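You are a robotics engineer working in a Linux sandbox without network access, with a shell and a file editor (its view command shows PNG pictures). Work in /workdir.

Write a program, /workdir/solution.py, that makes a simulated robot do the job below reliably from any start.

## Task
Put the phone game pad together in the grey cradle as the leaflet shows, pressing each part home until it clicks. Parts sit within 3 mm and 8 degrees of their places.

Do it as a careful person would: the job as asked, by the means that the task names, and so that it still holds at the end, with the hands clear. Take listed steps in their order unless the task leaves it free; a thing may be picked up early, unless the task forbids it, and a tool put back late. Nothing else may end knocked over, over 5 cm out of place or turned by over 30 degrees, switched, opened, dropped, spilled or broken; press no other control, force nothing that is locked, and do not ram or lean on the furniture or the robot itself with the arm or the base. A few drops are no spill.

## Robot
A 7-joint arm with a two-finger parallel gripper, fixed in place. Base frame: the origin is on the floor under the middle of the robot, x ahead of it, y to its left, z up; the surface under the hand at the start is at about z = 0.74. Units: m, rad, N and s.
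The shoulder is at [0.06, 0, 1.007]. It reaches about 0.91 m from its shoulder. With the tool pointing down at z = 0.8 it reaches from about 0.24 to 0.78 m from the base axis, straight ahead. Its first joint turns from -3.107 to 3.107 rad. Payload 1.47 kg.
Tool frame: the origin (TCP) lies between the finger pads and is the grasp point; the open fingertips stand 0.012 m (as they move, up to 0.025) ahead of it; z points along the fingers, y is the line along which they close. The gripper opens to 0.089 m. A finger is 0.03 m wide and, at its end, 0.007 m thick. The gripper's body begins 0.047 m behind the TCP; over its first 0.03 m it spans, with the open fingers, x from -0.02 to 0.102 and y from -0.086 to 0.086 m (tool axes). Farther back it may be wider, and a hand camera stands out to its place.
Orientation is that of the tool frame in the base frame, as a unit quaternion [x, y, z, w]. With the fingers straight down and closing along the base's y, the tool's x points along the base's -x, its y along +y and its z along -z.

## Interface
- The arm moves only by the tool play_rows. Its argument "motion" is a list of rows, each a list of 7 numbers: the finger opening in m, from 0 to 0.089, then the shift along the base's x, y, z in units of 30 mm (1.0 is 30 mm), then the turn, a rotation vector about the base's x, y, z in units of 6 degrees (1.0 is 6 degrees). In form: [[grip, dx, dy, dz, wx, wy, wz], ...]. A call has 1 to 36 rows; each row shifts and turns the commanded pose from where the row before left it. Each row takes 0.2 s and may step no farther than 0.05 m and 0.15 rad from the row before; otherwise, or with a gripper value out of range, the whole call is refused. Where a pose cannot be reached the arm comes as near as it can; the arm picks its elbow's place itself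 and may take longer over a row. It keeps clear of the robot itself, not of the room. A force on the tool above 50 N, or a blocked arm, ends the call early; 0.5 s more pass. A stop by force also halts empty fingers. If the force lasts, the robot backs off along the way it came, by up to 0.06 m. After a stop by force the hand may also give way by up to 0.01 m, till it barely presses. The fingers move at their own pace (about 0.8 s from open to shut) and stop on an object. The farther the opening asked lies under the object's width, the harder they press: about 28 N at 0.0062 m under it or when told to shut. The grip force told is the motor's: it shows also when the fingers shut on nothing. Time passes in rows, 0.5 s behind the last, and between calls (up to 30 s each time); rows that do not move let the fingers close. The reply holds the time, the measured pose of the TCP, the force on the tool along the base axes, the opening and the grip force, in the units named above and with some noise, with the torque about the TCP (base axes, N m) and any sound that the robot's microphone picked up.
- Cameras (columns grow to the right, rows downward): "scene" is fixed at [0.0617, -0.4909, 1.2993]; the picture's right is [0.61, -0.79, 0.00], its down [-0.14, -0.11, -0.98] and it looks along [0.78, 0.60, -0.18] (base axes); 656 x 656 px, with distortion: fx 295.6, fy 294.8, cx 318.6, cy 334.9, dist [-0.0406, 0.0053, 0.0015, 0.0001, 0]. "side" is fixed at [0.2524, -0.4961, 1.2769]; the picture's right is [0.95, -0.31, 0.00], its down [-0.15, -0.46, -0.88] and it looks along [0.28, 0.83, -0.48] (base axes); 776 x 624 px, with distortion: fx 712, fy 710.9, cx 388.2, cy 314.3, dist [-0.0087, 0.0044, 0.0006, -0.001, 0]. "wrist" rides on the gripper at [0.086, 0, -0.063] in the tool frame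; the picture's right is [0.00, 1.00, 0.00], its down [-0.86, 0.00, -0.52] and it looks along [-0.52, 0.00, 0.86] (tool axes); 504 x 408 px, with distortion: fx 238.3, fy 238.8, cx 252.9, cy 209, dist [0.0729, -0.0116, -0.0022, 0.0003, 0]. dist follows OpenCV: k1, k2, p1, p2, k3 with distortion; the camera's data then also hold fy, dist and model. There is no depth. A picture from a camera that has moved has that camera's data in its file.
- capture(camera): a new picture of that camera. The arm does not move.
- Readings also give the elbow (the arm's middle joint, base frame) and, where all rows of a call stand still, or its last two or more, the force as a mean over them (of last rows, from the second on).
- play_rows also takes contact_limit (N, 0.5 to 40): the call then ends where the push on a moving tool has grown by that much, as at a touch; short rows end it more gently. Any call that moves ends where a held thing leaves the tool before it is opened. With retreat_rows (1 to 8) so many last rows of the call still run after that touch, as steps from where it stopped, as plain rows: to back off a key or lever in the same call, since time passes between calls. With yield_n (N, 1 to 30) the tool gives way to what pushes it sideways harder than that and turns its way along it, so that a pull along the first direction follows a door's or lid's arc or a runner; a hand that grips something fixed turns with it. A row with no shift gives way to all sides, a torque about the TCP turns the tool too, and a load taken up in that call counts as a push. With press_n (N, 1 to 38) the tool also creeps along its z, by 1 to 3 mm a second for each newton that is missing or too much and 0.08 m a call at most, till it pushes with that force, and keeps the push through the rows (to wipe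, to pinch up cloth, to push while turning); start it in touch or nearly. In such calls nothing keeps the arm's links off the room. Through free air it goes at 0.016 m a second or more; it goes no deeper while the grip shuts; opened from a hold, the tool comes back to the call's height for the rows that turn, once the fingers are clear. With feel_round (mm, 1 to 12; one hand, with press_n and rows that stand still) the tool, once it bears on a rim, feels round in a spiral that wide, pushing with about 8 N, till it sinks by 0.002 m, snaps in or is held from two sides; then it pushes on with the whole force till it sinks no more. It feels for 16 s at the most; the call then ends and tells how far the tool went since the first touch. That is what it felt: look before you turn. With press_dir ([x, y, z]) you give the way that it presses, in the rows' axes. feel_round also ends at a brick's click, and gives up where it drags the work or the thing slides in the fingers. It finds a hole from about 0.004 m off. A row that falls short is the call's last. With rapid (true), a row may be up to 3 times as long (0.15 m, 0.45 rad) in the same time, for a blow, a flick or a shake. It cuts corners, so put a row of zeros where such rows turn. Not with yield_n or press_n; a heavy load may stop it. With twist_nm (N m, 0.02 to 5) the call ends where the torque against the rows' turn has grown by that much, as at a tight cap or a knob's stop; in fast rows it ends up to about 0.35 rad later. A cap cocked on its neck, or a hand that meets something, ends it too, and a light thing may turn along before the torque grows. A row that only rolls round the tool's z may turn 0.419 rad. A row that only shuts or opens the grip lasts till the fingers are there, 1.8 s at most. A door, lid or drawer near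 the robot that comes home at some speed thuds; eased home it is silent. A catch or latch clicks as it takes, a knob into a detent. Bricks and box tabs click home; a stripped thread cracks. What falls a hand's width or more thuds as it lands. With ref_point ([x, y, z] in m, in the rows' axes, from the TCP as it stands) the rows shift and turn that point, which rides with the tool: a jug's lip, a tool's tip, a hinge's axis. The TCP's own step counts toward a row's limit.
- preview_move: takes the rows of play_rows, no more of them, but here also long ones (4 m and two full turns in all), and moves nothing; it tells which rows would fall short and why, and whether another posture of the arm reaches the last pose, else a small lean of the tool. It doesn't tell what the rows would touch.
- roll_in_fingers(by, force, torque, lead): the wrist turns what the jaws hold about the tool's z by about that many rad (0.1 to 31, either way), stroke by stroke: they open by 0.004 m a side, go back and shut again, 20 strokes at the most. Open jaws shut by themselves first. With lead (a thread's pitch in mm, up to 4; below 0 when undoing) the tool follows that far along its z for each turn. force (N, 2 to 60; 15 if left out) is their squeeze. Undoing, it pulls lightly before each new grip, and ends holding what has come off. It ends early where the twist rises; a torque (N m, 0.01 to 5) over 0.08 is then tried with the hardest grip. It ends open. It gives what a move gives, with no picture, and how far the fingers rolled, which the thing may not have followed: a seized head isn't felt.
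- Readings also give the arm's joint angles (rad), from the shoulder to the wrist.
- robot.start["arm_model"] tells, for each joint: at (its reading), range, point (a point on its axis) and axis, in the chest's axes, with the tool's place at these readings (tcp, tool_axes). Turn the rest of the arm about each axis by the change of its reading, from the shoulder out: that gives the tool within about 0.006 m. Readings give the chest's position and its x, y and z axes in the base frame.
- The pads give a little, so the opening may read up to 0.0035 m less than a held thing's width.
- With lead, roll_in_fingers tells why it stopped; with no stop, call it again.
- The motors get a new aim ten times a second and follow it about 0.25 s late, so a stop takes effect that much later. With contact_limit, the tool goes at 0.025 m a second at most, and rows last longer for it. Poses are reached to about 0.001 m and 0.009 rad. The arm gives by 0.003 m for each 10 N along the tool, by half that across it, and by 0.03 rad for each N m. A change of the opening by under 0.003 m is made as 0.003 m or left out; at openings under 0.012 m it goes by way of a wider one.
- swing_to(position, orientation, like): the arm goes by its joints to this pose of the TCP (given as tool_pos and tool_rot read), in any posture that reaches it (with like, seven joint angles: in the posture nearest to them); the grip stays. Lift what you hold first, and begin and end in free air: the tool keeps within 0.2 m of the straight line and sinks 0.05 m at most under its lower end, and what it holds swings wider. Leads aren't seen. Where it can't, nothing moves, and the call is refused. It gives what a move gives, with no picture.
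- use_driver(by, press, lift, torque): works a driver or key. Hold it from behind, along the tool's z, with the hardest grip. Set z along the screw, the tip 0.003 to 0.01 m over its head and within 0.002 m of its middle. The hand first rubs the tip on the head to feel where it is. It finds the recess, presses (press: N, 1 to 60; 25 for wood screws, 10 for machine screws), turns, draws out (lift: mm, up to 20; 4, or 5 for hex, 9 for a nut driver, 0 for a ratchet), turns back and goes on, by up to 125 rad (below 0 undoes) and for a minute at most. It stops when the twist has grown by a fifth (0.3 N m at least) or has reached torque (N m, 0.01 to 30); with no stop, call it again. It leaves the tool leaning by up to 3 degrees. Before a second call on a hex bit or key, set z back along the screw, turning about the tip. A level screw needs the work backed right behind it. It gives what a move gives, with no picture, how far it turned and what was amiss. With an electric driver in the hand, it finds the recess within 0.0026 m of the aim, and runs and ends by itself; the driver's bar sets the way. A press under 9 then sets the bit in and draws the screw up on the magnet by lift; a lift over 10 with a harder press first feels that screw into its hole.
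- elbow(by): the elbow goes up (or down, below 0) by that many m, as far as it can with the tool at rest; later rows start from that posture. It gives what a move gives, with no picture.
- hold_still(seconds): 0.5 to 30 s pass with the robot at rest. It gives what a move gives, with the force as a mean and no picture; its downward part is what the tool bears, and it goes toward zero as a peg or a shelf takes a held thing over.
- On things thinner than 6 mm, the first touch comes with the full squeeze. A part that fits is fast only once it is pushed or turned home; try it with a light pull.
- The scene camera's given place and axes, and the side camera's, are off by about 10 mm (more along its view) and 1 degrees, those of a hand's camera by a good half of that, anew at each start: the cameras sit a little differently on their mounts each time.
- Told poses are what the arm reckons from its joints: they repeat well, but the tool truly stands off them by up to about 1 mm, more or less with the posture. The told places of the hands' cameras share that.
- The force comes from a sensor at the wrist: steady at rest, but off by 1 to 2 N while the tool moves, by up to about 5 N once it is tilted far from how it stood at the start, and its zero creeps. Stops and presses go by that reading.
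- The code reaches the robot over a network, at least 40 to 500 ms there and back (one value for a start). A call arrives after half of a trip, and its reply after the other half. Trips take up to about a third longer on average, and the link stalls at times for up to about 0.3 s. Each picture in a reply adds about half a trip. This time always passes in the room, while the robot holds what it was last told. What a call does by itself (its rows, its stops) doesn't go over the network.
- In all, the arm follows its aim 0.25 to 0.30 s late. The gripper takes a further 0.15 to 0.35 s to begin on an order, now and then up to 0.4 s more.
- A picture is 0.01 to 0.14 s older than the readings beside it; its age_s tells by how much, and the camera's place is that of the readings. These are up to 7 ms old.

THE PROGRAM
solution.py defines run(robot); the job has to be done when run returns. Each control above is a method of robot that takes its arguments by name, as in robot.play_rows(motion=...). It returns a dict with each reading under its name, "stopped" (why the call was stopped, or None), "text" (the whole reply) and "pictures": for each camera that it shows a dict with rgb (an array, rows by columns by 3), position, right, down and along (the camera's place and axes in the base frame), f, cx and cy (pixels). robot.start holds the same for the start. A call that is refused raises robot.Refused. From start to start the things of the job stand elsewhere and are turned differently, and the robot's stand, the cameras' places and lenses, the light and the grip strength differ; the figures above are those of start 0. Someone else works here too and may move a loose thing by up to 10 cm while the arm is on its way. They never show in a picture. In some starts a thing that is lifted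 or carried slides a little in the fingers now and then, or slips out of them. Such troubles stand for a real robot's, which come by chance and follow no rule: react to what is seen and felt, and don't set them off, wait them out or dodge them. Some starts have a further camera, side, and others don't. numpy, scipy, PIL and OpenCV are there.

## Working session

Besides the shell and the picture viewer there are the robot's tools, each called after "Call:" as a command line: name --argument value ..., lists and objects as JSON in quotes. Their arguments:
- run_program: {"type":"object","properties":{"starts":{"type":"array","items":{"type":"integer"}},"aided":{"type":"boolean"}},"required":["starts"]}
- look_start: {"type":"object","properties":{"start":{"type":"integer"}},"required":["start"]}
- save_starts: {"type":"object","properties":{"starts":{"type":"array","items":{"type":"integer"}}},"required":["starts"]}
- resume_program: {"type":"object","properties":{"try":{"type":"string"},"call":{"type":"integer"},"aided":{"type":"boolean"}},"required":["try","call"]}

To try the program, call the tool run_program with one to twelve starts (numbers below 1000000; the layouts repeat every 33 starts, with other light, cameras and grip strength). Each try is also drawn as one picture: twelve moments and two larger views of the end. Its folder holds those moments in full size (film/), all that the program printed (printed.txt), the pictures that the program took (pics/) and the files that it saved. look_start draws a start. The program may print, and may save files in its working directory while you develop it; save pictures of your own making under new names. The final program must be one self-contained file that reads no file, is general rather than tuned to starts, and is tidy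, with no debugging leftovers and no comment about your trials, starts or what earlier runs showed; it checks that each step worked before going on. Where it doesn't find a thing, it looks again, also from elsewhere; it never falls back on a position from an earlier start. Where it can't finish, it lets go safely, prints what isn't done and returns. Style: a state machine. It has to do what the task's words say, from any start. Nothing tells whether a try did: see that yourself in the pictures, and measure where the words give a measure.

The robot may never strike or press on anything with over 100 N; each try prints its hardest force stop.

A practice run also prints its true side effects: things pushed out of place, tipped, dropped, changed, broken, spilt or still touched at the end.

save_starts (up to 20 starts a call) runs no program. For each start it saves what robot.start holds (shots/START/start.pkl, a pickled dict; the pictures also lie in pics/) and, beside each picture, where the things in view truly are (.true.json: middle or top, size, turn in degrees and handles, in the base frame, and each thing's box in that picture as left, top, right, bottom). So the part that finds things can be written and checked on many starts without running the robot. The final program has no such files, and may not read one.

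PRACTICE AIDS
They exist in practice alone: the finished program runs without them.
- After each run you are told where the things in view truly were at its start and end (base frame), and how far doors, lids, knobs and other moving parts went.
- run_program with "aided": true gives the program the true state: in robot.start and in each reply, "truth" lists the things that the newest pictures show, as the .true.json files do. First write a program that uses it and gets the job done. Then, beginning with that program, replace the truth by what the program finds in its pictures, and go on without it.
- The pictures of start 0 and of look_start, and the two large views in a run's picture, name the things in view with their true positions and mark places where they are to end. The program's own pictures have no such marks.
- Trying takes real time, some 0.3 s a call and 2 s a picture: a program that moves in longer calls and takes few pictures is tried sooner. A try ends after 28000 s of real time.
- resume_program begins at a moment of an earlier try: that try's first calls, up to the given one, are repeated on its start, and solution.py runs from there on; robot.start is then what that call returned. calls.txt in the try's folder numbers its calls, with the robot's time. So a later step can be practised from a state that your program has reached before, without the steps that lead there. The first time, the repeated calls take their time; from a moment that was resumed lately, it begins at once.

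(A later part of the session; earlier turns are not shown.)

View /workdir/v/a.png

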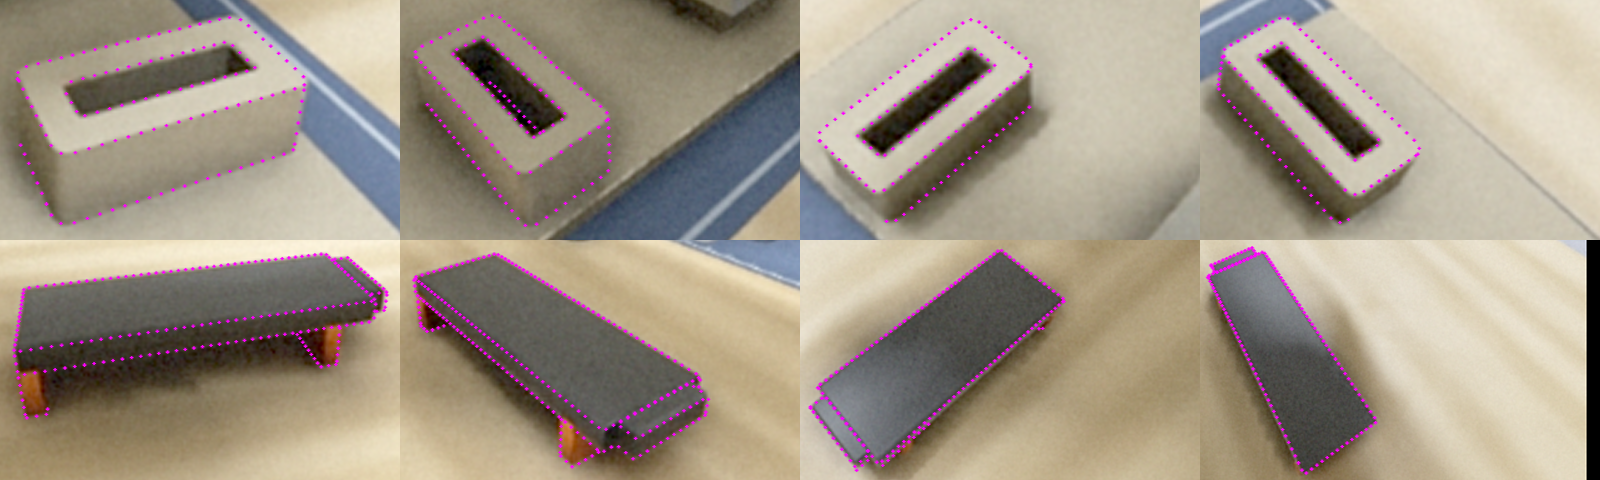

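```bash
cd /workdir && ls -la && cat src/a_geometry.py
```

```text
total 92
drwxr-xr-x  8 agent agent 4096 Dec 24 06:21 .
drwxr-xr-x 22 root  root  4096 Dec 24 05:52 ..
-rw-r--r--  1 agent agent 2761 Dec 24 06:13 ba.py
-rw-r--r--  1 agent agent  837 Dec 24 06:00 cam.py
-rw-r--r--  1 agent agent 1133 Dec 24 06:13 ds.py
-rw-r--r--  1 agent agent 1509 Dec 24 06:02 explore_head.py
-rw-r--r--  1 agent agent 2945 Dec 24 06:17 g1.py
-rw-r--r--  1 agent agent 2502 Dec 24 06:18 g2.py
-rw-r--r--  1 agent agent 1377 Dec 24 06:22 g3.py
-rw-r--r--  1 agent agent 1539 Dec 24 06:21 g4.py
-rw-r--r--  1 agent agent 3074 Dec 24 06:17 geo.py
-rw-r--r--  1 agent agent  176 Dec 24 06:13 he19.npy
-rw-r--r--  1 agent agent 1494 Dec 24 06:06 kin.py
-rw-r--r--  1 agent agent  395 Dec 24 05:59 load.py
drwxr-xr-x  2 agent agent 4096 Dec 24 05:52 pics
drwxr-xr-x  6 agent agent 4096 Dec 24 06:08 runs
drwxr-xr-x 35 agent agent 4096 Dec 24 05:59 shots
-rw-r--r--  1 agent agent 5682 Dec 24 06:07 solution.py
drwxr-xr-x  2 agent agent 4096 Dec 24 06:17 src
drwxr-xr-x  3 agent agent 4096 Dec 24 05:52 start0
drwxr-xr-x  2 agent agent 4096 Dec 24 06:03 v
"""Assembles the phone game pad in its cradle, in the order of the leaflet.

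Every part has a small solid model. The hand camera is calibrated on the cradle, parts are
found by colour and placed by fitting their model's edges to the pictures, grasps are chosen
against a model of the bench, and a state machine picks, seats and checks one part at a time.
Models and seats are given in mm; everything else is in m, rad and N.
"""
import itertools
from collections import namedtuple
from enum import Enum, auto

import cv2
import numpy as np
from scipy.spatial.transform import Rotation

MM = 1e-3
DEG = np.pi / 180
UP = np.array([0.0, 0.0, 1.0])


# ---------------------------------------------------------------- poses (4 x 4 matrices)

def pose(position=(0, 0, 0), rotation=None):
    T = np.eye(4)
    T[:3, 3] = position
    if rotation is not None:
        T[:3, :3] = rotation
    return T


def shift(x=0.0, y=0.0, z=0.0):
    return pose((x, y, z))


def turn(x=0.0, y=0.0, z=0.0):
    return pose(rotation=cv2.Rodrigues(np.array([x, y, z], float))[0])


def nudge(step):
    """The pose of a shift and a rotation vector."""
    return shift(*step[:3]) @ turn(*step[3:6])


def inverse(T):
    return pose(-T[:3, 3] @ T[:3, :3], T[:3, :3].T)


def apply(T, points):
    return np.asarray(points) @ T[:3, :3].T + T[:3, 3]


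def rotation_between(A, B):
    """The rotation vector, in base axes, that turns pose A into pose B."""
    return Rotation.from_matrix(B[:3, :3] @ A[:3, :3].T).as_rotvec()


def distance(A, B):
    return float(np.linalg.norm(A[:3, 3] - B[:3, 3]))


def yaw_of(T):
    return float(np.arctan2(T[1, 0], T[0, 0]))


def tilt_of(T):
    return float(np.arccos(np.clip(T[2, 2], -1, 1)))


def wrap(angle, period=2 * np.pi):
    return (angle + period / 2) % period - period / 2


def unit(v):
    return v / np.maximum(np.linalg.norm(v, axis=-1, keepdims=True), 1e-12)


def solve(residuals, sigma, scale=0.5, rounds=4):
    """Robust least squares for parameters with the given prior spread round zero."""
    sigma = np.asarray(sigma, float)
    x = np.zeros(len(sigma))
    for _ in range(rounds):
        r, weight = residuals(x)
        J = np.stack([(residuals(x + 1e-5 * e)[0] - r) / 1e-5 for e in np.eye(len(x))], 1)
        weight = weight / (1 + (r / scale) ** 2) / scale ** 2
        H = J.T @ (J * weight[:, None]) + np.diag(sigma ** -2.0)
        x = x - np.linalg.solve(H, J.T @ (r * weight) + x / sigma ** 2)
    return x


# ---------------------------------------------------------------- solid models

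class Block:
    """An upright convex piece, in mm: a disc (size is one number) or a rounded box.

    It may taper to the size `top`. A `cut` block is taken out of the blocks listed before it.
    """

    def __init__(self, size, z, paint, at=(0, 0), corner=0, top=None, cut=False):
        self.paint, self.cut = paint, cut
        rims = [np.c_[self.outline(s, corner) + at, np.full(len(self.outline(s, corner)), h)] * MM
                for s, h in ((size, z[0]), (size if top is None else top, z[1]))]
        self.vertices = np.vstack(rims)
        sides = unit(np.cross(np.roll(rims[0], -1, 0) - rims[0], rims[1] - rims[0]))
        self.normals = np.vstack([sides, UP, -UP])
        self.offsets = np.r_[np.sum(sides * rims[0], 1), z[1] * MM, -z[0] * MM]

    @staticmethod
    def outline(size, corner):
        if np.isscalar(size):
            a = np.arange(16) * np.pi / 8
            return np.c_[np.cos(a), np.sin(a)] * size * 0.506
        points = []
        for k, signs in enumerate([(1, 1), (-1, 1), (-1, -1), (1, -1)]):
            for a in (k + np.linspace(0, 1, 4 if corner else 1)) * np.pi / 2:
                points.append((np.array(size) / 2 - corner) * signs
                              + corner * np.array([np.cos(a), np.sin(a)]))
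        return np.array(points)


class Solid:
    """A body made of blocks, with ray casting and the edges that a camera can see."""

    def __init__(self, *blocks, spacing=2.0):
        self.blocks = blocks
        self.vertices = np.vstack([b.vertices for b in blocks])
        self.normals = np.vstack([b.normals for b in blocks])
        self.offsets = np.concatenate([b.offsets for b in blocks])
        self.first = np.cumsum([0] + [len(b.offsets) for b in blocks])[:-1]
        self.filled = np.array([not b.cut for b in blocks])
        self.paints = np.array([b.paint for b in blocks] + [""])
        self.hull = np.vstack([b.vertices for b in blocks if not b.cut])
        self.low, self.high = self.hull.min(0), self.hull.max(0)
        self.centre = (self.low + self.high) / 2
        self.radius = float(np.linalg.norm(self.hull - self.centre, axis=1).max())
        self.marks = self._mark_edges(spacing * MM)

    def _mark_edges(self, spacing):
        """Rows of (vertex, vertex, fraction, face, face); the faces flank an upright edge."""
        marks, base = [], 0
        for block, face in zip(self.blocks, self.first):
            n = len(block.vertices) // 2
            for rim in (0, n):
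                ring = block.vertices[rim:rim + n]
                run = np.r_[0, np.cumsum(np.linalg.norm(np.roll(ring, -1, 0) - ring, axis=1))]
                count = max(8, round(run[-1] / spacing))
                for u in np.interp((np.arange(count) + 0.4) / count * run[-1], run, range(n + 1)):
                    marks.append((base + rim + int(u), base + rim + (int(u) + 1) % n, u % 1, 0, 0))
            count = round((block.vertices[n, 2] - block.vertices[0, 2]) / spacing)
            for k, step in itertools.product(range(n), range(count)):
                marks.append((base + k, base + n + k, (step + 0.5) / count,
                              face + k, face + (k - 1) % n))
            base += 2 * n
        marks = np.array(marks)
        points = self.mark_points(marks)[0]
        around = np.array(list(itertools.product((-1, 1), repeat=3))) * 0.04 * MM
        return marks[np.any([self.contains(points + d) for d in around], 0)]

    def mark_points(self, marks):
        a, b = self.vertices[marks[:, 0].astype(int)], self.vertices[marks[:, 1].astype(int)]
        return a + (b - a) * marks[:, 2:3], unit(b - a)

    def _last_block(self, within):
        return within.shape[-1] - 1 - np.argmax(within[..., ::-1], -1)

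    def contains(self, points):
        within = np.maximum.reduceat(points @ self.normals.T - self.offsets, self.first, 1) < 0
        return within.any(1) & self.filled[self._last_block(within)]

    def cast(self, eye, rays):
        """For each ray from the eye: the distance to the body (inf for a miss) and the block."""
        slope = (rays @ self.normals.T).astype(np.float32)
        slope[np.abs(slope) < 1e-9] = 1e-9
        t = (self.offsets - self.normals @ eye).astype(np.float32) / slope
        enter = np.maximum.reduceat(np.where(slope < 0, t, -np.inf), self.first, 1)
        leave = np.minimum.reduceat(np.where(slope > 0, t, np.inf), self.first, 1)
        hits = np.where(self.filled, enter, leave) + 5e-6
        within = (hits[:, :, None] > enter[:, None]) & (hits[:, :, None] < leave[:, None])
        block = self._last_block(within)
        hits[~(within.any(2) & self.filled[block] & (enter < leave) & (hits > 0))] = np.inf
        rows, nearest = np.arange(len(rays)), hits.argmin(1)
        depth = hits[rows, nearest]
        return depth, np.where(np.isfinite(depth), block[rows, nearest], -1)

    def edges(self, eye, pixel):
        """The edge marks seen from the eye, with the paints either side and if that is a top."""
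        facing = self.normals @ eye > self.offsets
        a, b = self.marks[:, 3].astype(int), self.marks[:, 4].astype(int)
        marks = self.marks[(a == b) | (facing[a] != facing[b])]
        points, tangents = self.mark_points(marks)
        ranges = np.linalg.norm(points - eye, axis=1)
        rays = unit(points - eye)
        seen = (self.cast(eye, rays)[0] > ranges - 0.4 * MM) \
            & (np.abs(np.sum(rays * tangents, 1)) < 0.95)
        marks, points, tangents, ranges, rays = (v[seen] for v in (marks, points, tangents, ranges, rays))
        across = unit(np.cross(rays, tangents))
        sides = []
        for sign in (-1, 1):
            beside = unit(rays + sign * pixel * across)
            depth, block = self.cast(eye, beside)
            reach = np.minimum(depth, 10.0)
            level = np.abs(eye[2] + beside[:, 2] * reach - points[:, 2]) < 0.12 * MM
            sides.append((self.paints[block], level, reach - ranges))
        (paint_a, level_a, gap_a), (paint_b, level_b, gap_b) = sides
        differ = (paint_a != paint_b) | (level_a != level_b) | (np.abs(gap_a - gap_b) > 3 * MM)
        keep = differ & (np.minimum(np.abs(gap_a), np.abs(gap_b)) < 2.5 * MM)
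        return Edges(marks[keep], points[keep], tangents[keep], across[keep],
                     np.stack([paint_a, paint_b], 1)[keep], np.stack([level_a, level_b], 1)[keep])


Edges = namedtuple("Edges", "marks points tangents across paints level")
```

```bash
cd /workdir && cat load.py cam.py kin.py explore_head.py ds.py geo.py; ls runs v | head -120
```

```text
import pickle, json, glob, numpy as np
def start(s): return pickle.load(open(f'/workdir/shots/{s}/start.pkl','rb'))
def truth(s):
    out={}
    for f in glob.glob(f'/workdir/shots/{s}/pics/*.true.json'):
        t=json.load(open(f))
        for k,v in t.items():
            if isinstance(v,list):
                for x in v: out[(x['name'],tuple(x['centre']))]=x
    return list(out.values())
import numpy as np, cv2
def K(p): return np.array([[p['f'],0,p['cx']],[0,p.get('fy',p['f']),p['cy']],[0,0,1.]])
def Rc(p): return np.array([p['right'],p['down'],p['along']],float).T
def ray(p,uv):
    n=cv2.undistortPoints(np.array(uv,float).reshape(-1,1,2),K(p),np.array(p['dist'],float)).reshape(-1,2)
    return np.c_[n,np.ones(len(n))]@Rc(p).T
def hit(p,uv,z):
    d=ray(p,uv); o=np.array(p['position']); return o+d*((z-o[2])/d[:,2:3])
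def proj(p,X):
    c=(np.array(X,float).reshape(-1,3)-p['position'])@Rc(p)
    return cv2.projectPoints(c,np.zeros(3),np.zeros(3),K(p),np.array(p['dist'],float))[0].reshape(-1,2)
def tri(ps,uvs):
    A=np.zeros((3,3));b=np.zeros(3)
    for p,uv in zip(ps,uvs):
        d=ray(p,uv)[0];d/=np.linalg.norm(d);M=np.eye(3)-np.outer(d,d);A+=M;b+=M@np.array(p['position'])
    return np.linalg.solve(A,b)
import numpy as np
from scipy.spatial.transform import Rotation as Rot
def skew(a): return np.array([[0,-a[2],a[1]],[a[2],0,-a[0]],[-a[1],a[0],0]])
class Kin:
    def __init__(s,start):
        m=start['arm_model']; s.at=np.array(m['at']); s.lim=np.array(m['range'])
        c=np.array(start['chest position']); A=np.array(start['chest axes']).T
        s.pt=np.array(m['point'])@A.T+c; s.ax=np.array(m['axis'])@A.T; s.ax/=np.linalg.norm(s.ax,axis=1)[:,None]
        s.tcp=A@np.array(m['tcp'])+c; s.R=Rot.from_matrix(A@np.array(m['tool_axes']).T).as_matrix()
        s.K=[skew(a) for a in s.ax]
    def fk(s,q):
        R=np.eye(3); t=np.zeros(3); P=[];Z=[]
        for i in range(7):
            P.append(R@s.pt[i]+t); Z.append(R@s.ax[i])
            d=q[i]-s.at[i]; Ri=np.eye(3)+np.sin(d)*s.K[i]+(1-np.cos(d))*s.K[i]@s.K[i]
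            t=t+R@(s.pt[i]-Ri@s.pt[i]); R=R@Ri
        return R@s.tcp+t,R@s.R,np.array(P),np.array(Z)
    def ik(s,p,R,q,n=100):
        q=np.array(q,float)
        for _ in range(n):
            pp,RR,P,Z=s.fk(q); e=np.r_[p-pp,0.3*Rot.from_matrix(R@RR.T).as_rotvec()]
            J=np.r_[np.cross(Z,pp-P).T,0.3*Z.T]
            Ji=J.T@np.linalg.inv(J@J.T+1e-4*np.eye(6))
            dq=Ji@e+(np.eye(7)-Ji@J)@(-0.3*q*np.array([0,0,1,0,0.0,0,0]))
            q=q+dq*min(1,0.3/np.abs(dq).max()); q[:6]=np.clip(q[:6],s.lim[:6,0]+.02,s.lim[:6,1]-.02)
            if np.abs(dq).max()<1e-4: break
        q[6]=(q[6]+np.pi)%(2*np.pi)-np.pi
        return q,np.linalg.norm(e)
import numpy as np, pickle, time
from scipy.spatial.transform import Rotation as Rot
CAM=np.array([0.086,0,-0.063])
def down(yaw,pitch=0.0):
    """yaw: direction in which the camera looks; pitch>0 tilts fingers forward"""
    R0=np.array([[-1,0,0],[0,1,0],[0,0,-1.]])
    return Rot.from_euler('z',yaw).as_matrix()@Rot.from_euler('y',-pitch).as_matrix()@R0
class Arm:
    def __init__(s,robot):
        s.r=robot; s.last=robot.start; s.g=0.089; s.log=[]
    @property
    def p(s): return np.array(s.last['tool_pos'])
    @property
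    def R(s): return Rot.from_quat(s.last['tool_rot']).as_matrix()
    def rows(s,p,R,step=0.045,rstep=0.14):
        d=np.array(p)-s.p; w=Rot.from_matrix(R@s.R.T).as_rotvec()
        n=int(max(1,np.ceil(np.linalg.norm(d)/step),np.ceil(np.linalg.norm(w)/rstep)))
        return [[s.g,*(d/n/0.03),*(np.degrees(w)/n/6)] for _ in range(n)]
    def go(s,p,R,step=0.045,**k):
        rows=s.rows(p,R,step)
        for i in range(0,len(rows),36):
            s.last=s.r.play_rows(motion=[[float(x) for x in r] for r in rows[i:i+36]],**k)
            if s.last['stopped']: print('stopped',s.last['stopped']); break
        e=np.linalg.norm(s.p-p)
        if e>0.003: print('off',round(e,4),p)
        return s.last
    def grip(s,g):
        s.g=g; s.last=s.r.play_rows(motion=[[g,0,0,0,0,0,0]]); return s.last
    def snap(s,tag,cam='wrist'):
        r=s.r.capture(camera=cam)
        s.log.append((tag,r)); return r
    def save(s):
        pickle.dump(s.log,open('log.pkl','wb'))
import pickle,cv2,numpy as np
from cam import *
from scipy.spatial.transform import Rotation as Rot
np.set_printoptions(precision=4,suppress=True,linewidth=150)
he=np.load('/workdir/he19.npy')
L=pickle.load(open('/workdir/runs/006_start19/log.pkl','rb'))
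V={}
for t,r in L:
    p=dict(r['pictures']['wrist']); R=Rc(p); p['position']=p['position']+R@he[:3]; R=R@Rot.from_rotvec(he[3:]).as_matrix()
    p['right'],p['down'],p['along']=R.T; V.setdefault(t,[]).append(p)
def ortho(p,c,yaw,z,w,h,s=6,grid=True,gamma=0.6):
    gx,gy=np.meshgrid((np.arange(w*s)+.5)/s-w/2,h/2-(np.arange(h*s)+.5)/s)
    a=np.radians(yaw); X=np.c_[c[0]+(gx*np.cos(a)-gy*np.sin(a)).ravel()/1e3,c[1]+(gx*np.sin(a)+gy*np.cos(a)).ravel()/1e3,np.full(gx.size,z)]
    uv=proj(p,X).reshape(h*s,w*s,2).astype(np.float32)
    im=cv2.remap(p['rgb'][:,:,::-1].copy(),uv[...,0],uv[...,1],cv2.INTER_CUBIC); im=(255*(im/255.)**gamma).astype(np.uint8)
    if grid:
        for x in range(-w//20*10,w//2+1,10):
            for y in range(-h//20*10,h//2+1,10):
                cv2.drawMarker(im,(int((x+w/2)*s),int((h/2-y)*s)),(0,0,255),0,11 if x==y==0 else 5)
    return im
"""dev: fit the geometry parameters of a model to dataset views"""
exec(open('/workdir/src/a_geometry.py').read())
from ds import V
import cam as C
from scipy.ndimage import map_coordinates
def camT(p): return pose(p['position'],C.Rc(p))
def match(m,T,p,R,thr=6):
    eye=apply(inverse(T),p['position']); e=m.edges(eye,0.8/238)
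    if not len(e.points): return None
    W=apply(T,e.points); ok=((W-p['position'])@p['along']>0.04)
    uv=C.proj(p,W); t=unit(C.proj(p,apply(T,e.points+1e-4*e.tangents))-uv); n=np.c_[-t[:,1],t[:,0]]
    ok&=(uv[:,0]>8)&(uv[:,0]<495)&(uv[:,1]>8)&((uv[:,1]<248)|((abs(uv[:,0]-252)<85)&(uv[:,1]<380)))
    s=np.arange(-R-1.5,R+1.6,0.25)
    g=uv[:,None,None]+s[None,:,None,None]*n[:,None,None]+np.array([-1,0,1])[None,None,:,None]*t[:,None,None]
    P=np.stack([map_coordinates(p['rgb'][...,c].astype(float),[g[...,1],g[...,0]],order=3) for c in range(3)],-1).mean(2)
    D=np.linalg.norm(P[:,6:]-P[:,:-6],axis=2); s=s[3:-3]
    pk=(D[:,1:-1]>D[:,:-2])&(D[:,1:-1]>=D[:,2:]); sc=np.where(pk,D[:,1:-1]*np.exp(-0.5*(s[1:-1]/R*1.3)**2),0); k=sc.argmax(1)+1; i=np.arange(len(k))
    a,b,c=D[i,k-1],D[i,k],D[i,k+1]; off=s[k]+0.125*(a-c)/np.minimum(a-2*b+c,-1e-9)
    ok&=sc.max(1)>thr
    return e.marks[ok],(uv+off[:,None]*n)[ok],n[ok],np.minimum(1,b/40)[ok],uv[ok],off[ok]
def geofit(make,par,T,views,sig=1.0,Rs=(3,2,1.5,1.5),psig=(3e-3,3e-3,1e-5,1e-5,1e-5,0.05),fixed=()):
    keys=[k for k in par if k not in fixed]; par=dict(par); dv=np.zeros((len(views),3))
    for R in Rs:
        m=make(**par); M=[match(m,shift(*d)@T,p,R) for p,d in zip(views,dv)]
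        base=[m.mark_points(x[0])[0] for x in M]
        dP=[]
        for k in keys:
            m2=make(**{**par,k:par[k]+0.01}); dP.append([(m2.mark_points(x[0])[0]-b)/0.01 for x,b in zip(M,base)])
        def res(x):
            r=[];w=[]
            for j,(p,mm) in enumerate(zip(views,M)):
                if not len(mm[0]): continue
                pts=base[j]+sum(x[6+i]*dP[i][j] for i in range(len(keys)))
                d=x[6+len(keys)+3*j:][:3]
                r.append(np.sum((C.proj(p,apply(shift(*d)@T@nudge(x),pts))-mm[1])*mm[2],1)); w.append(mm[3])
            return np.concatenate(r),np.concatenate(w)
        x=solve(res,list(psig)+[sig]*len(keys)+[0.06e-3]*(3*len(views)),scale=0.4)
        T=T@nudge(x); dv=x[6+len(keys):].reshape(-1,3)
        for i,k in enumerate(keys): par[k]+=x[6+i]
    r,w=res(x); print({k:round(float(v),2) for k,v in par.items()},'pos',T[:3,3].round(4),'yaw',round(yaw_of(T)/DEG,2),'med',np.median(abs(r)).round(2),'dv',np.abs(dv).max().round(5))
    return make(**par),T,dv
def draw(m,T,p,size=(600,400)):
    e=m.edges(apply(inverse(T),p['position']),0.8/238); uv=C.proj(p,apply(T,e.points))
    lo=uv.min(0)-6; hi=uv.max(0)+6; s=min(size[0]/(hi-lo)[0],size[1]/(hi-lo)[1])
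    A=np.array([[-s,0,hi[0]*s],[0,-s,hi[1]*s]]); im=cv2.warpAffine((255*(p['rgb'][:,:,::-1]/255.)**0.55).astype(np.uint8),A,size,flags=cv2.INTER_CUBIC)
    for q in uv@A[:,:2].T+A[:,2]: cv2.circle(im,(int(q[0]*8),int(q[1]*8)),9,(255,0,255),-1,cv2.LINE_AA,3)
    return im
runs:
002_start1
004_start19
005_start19
006_start19

v:
a.png
all_side_a.png
all_side_b.png
b.png
c.png
```

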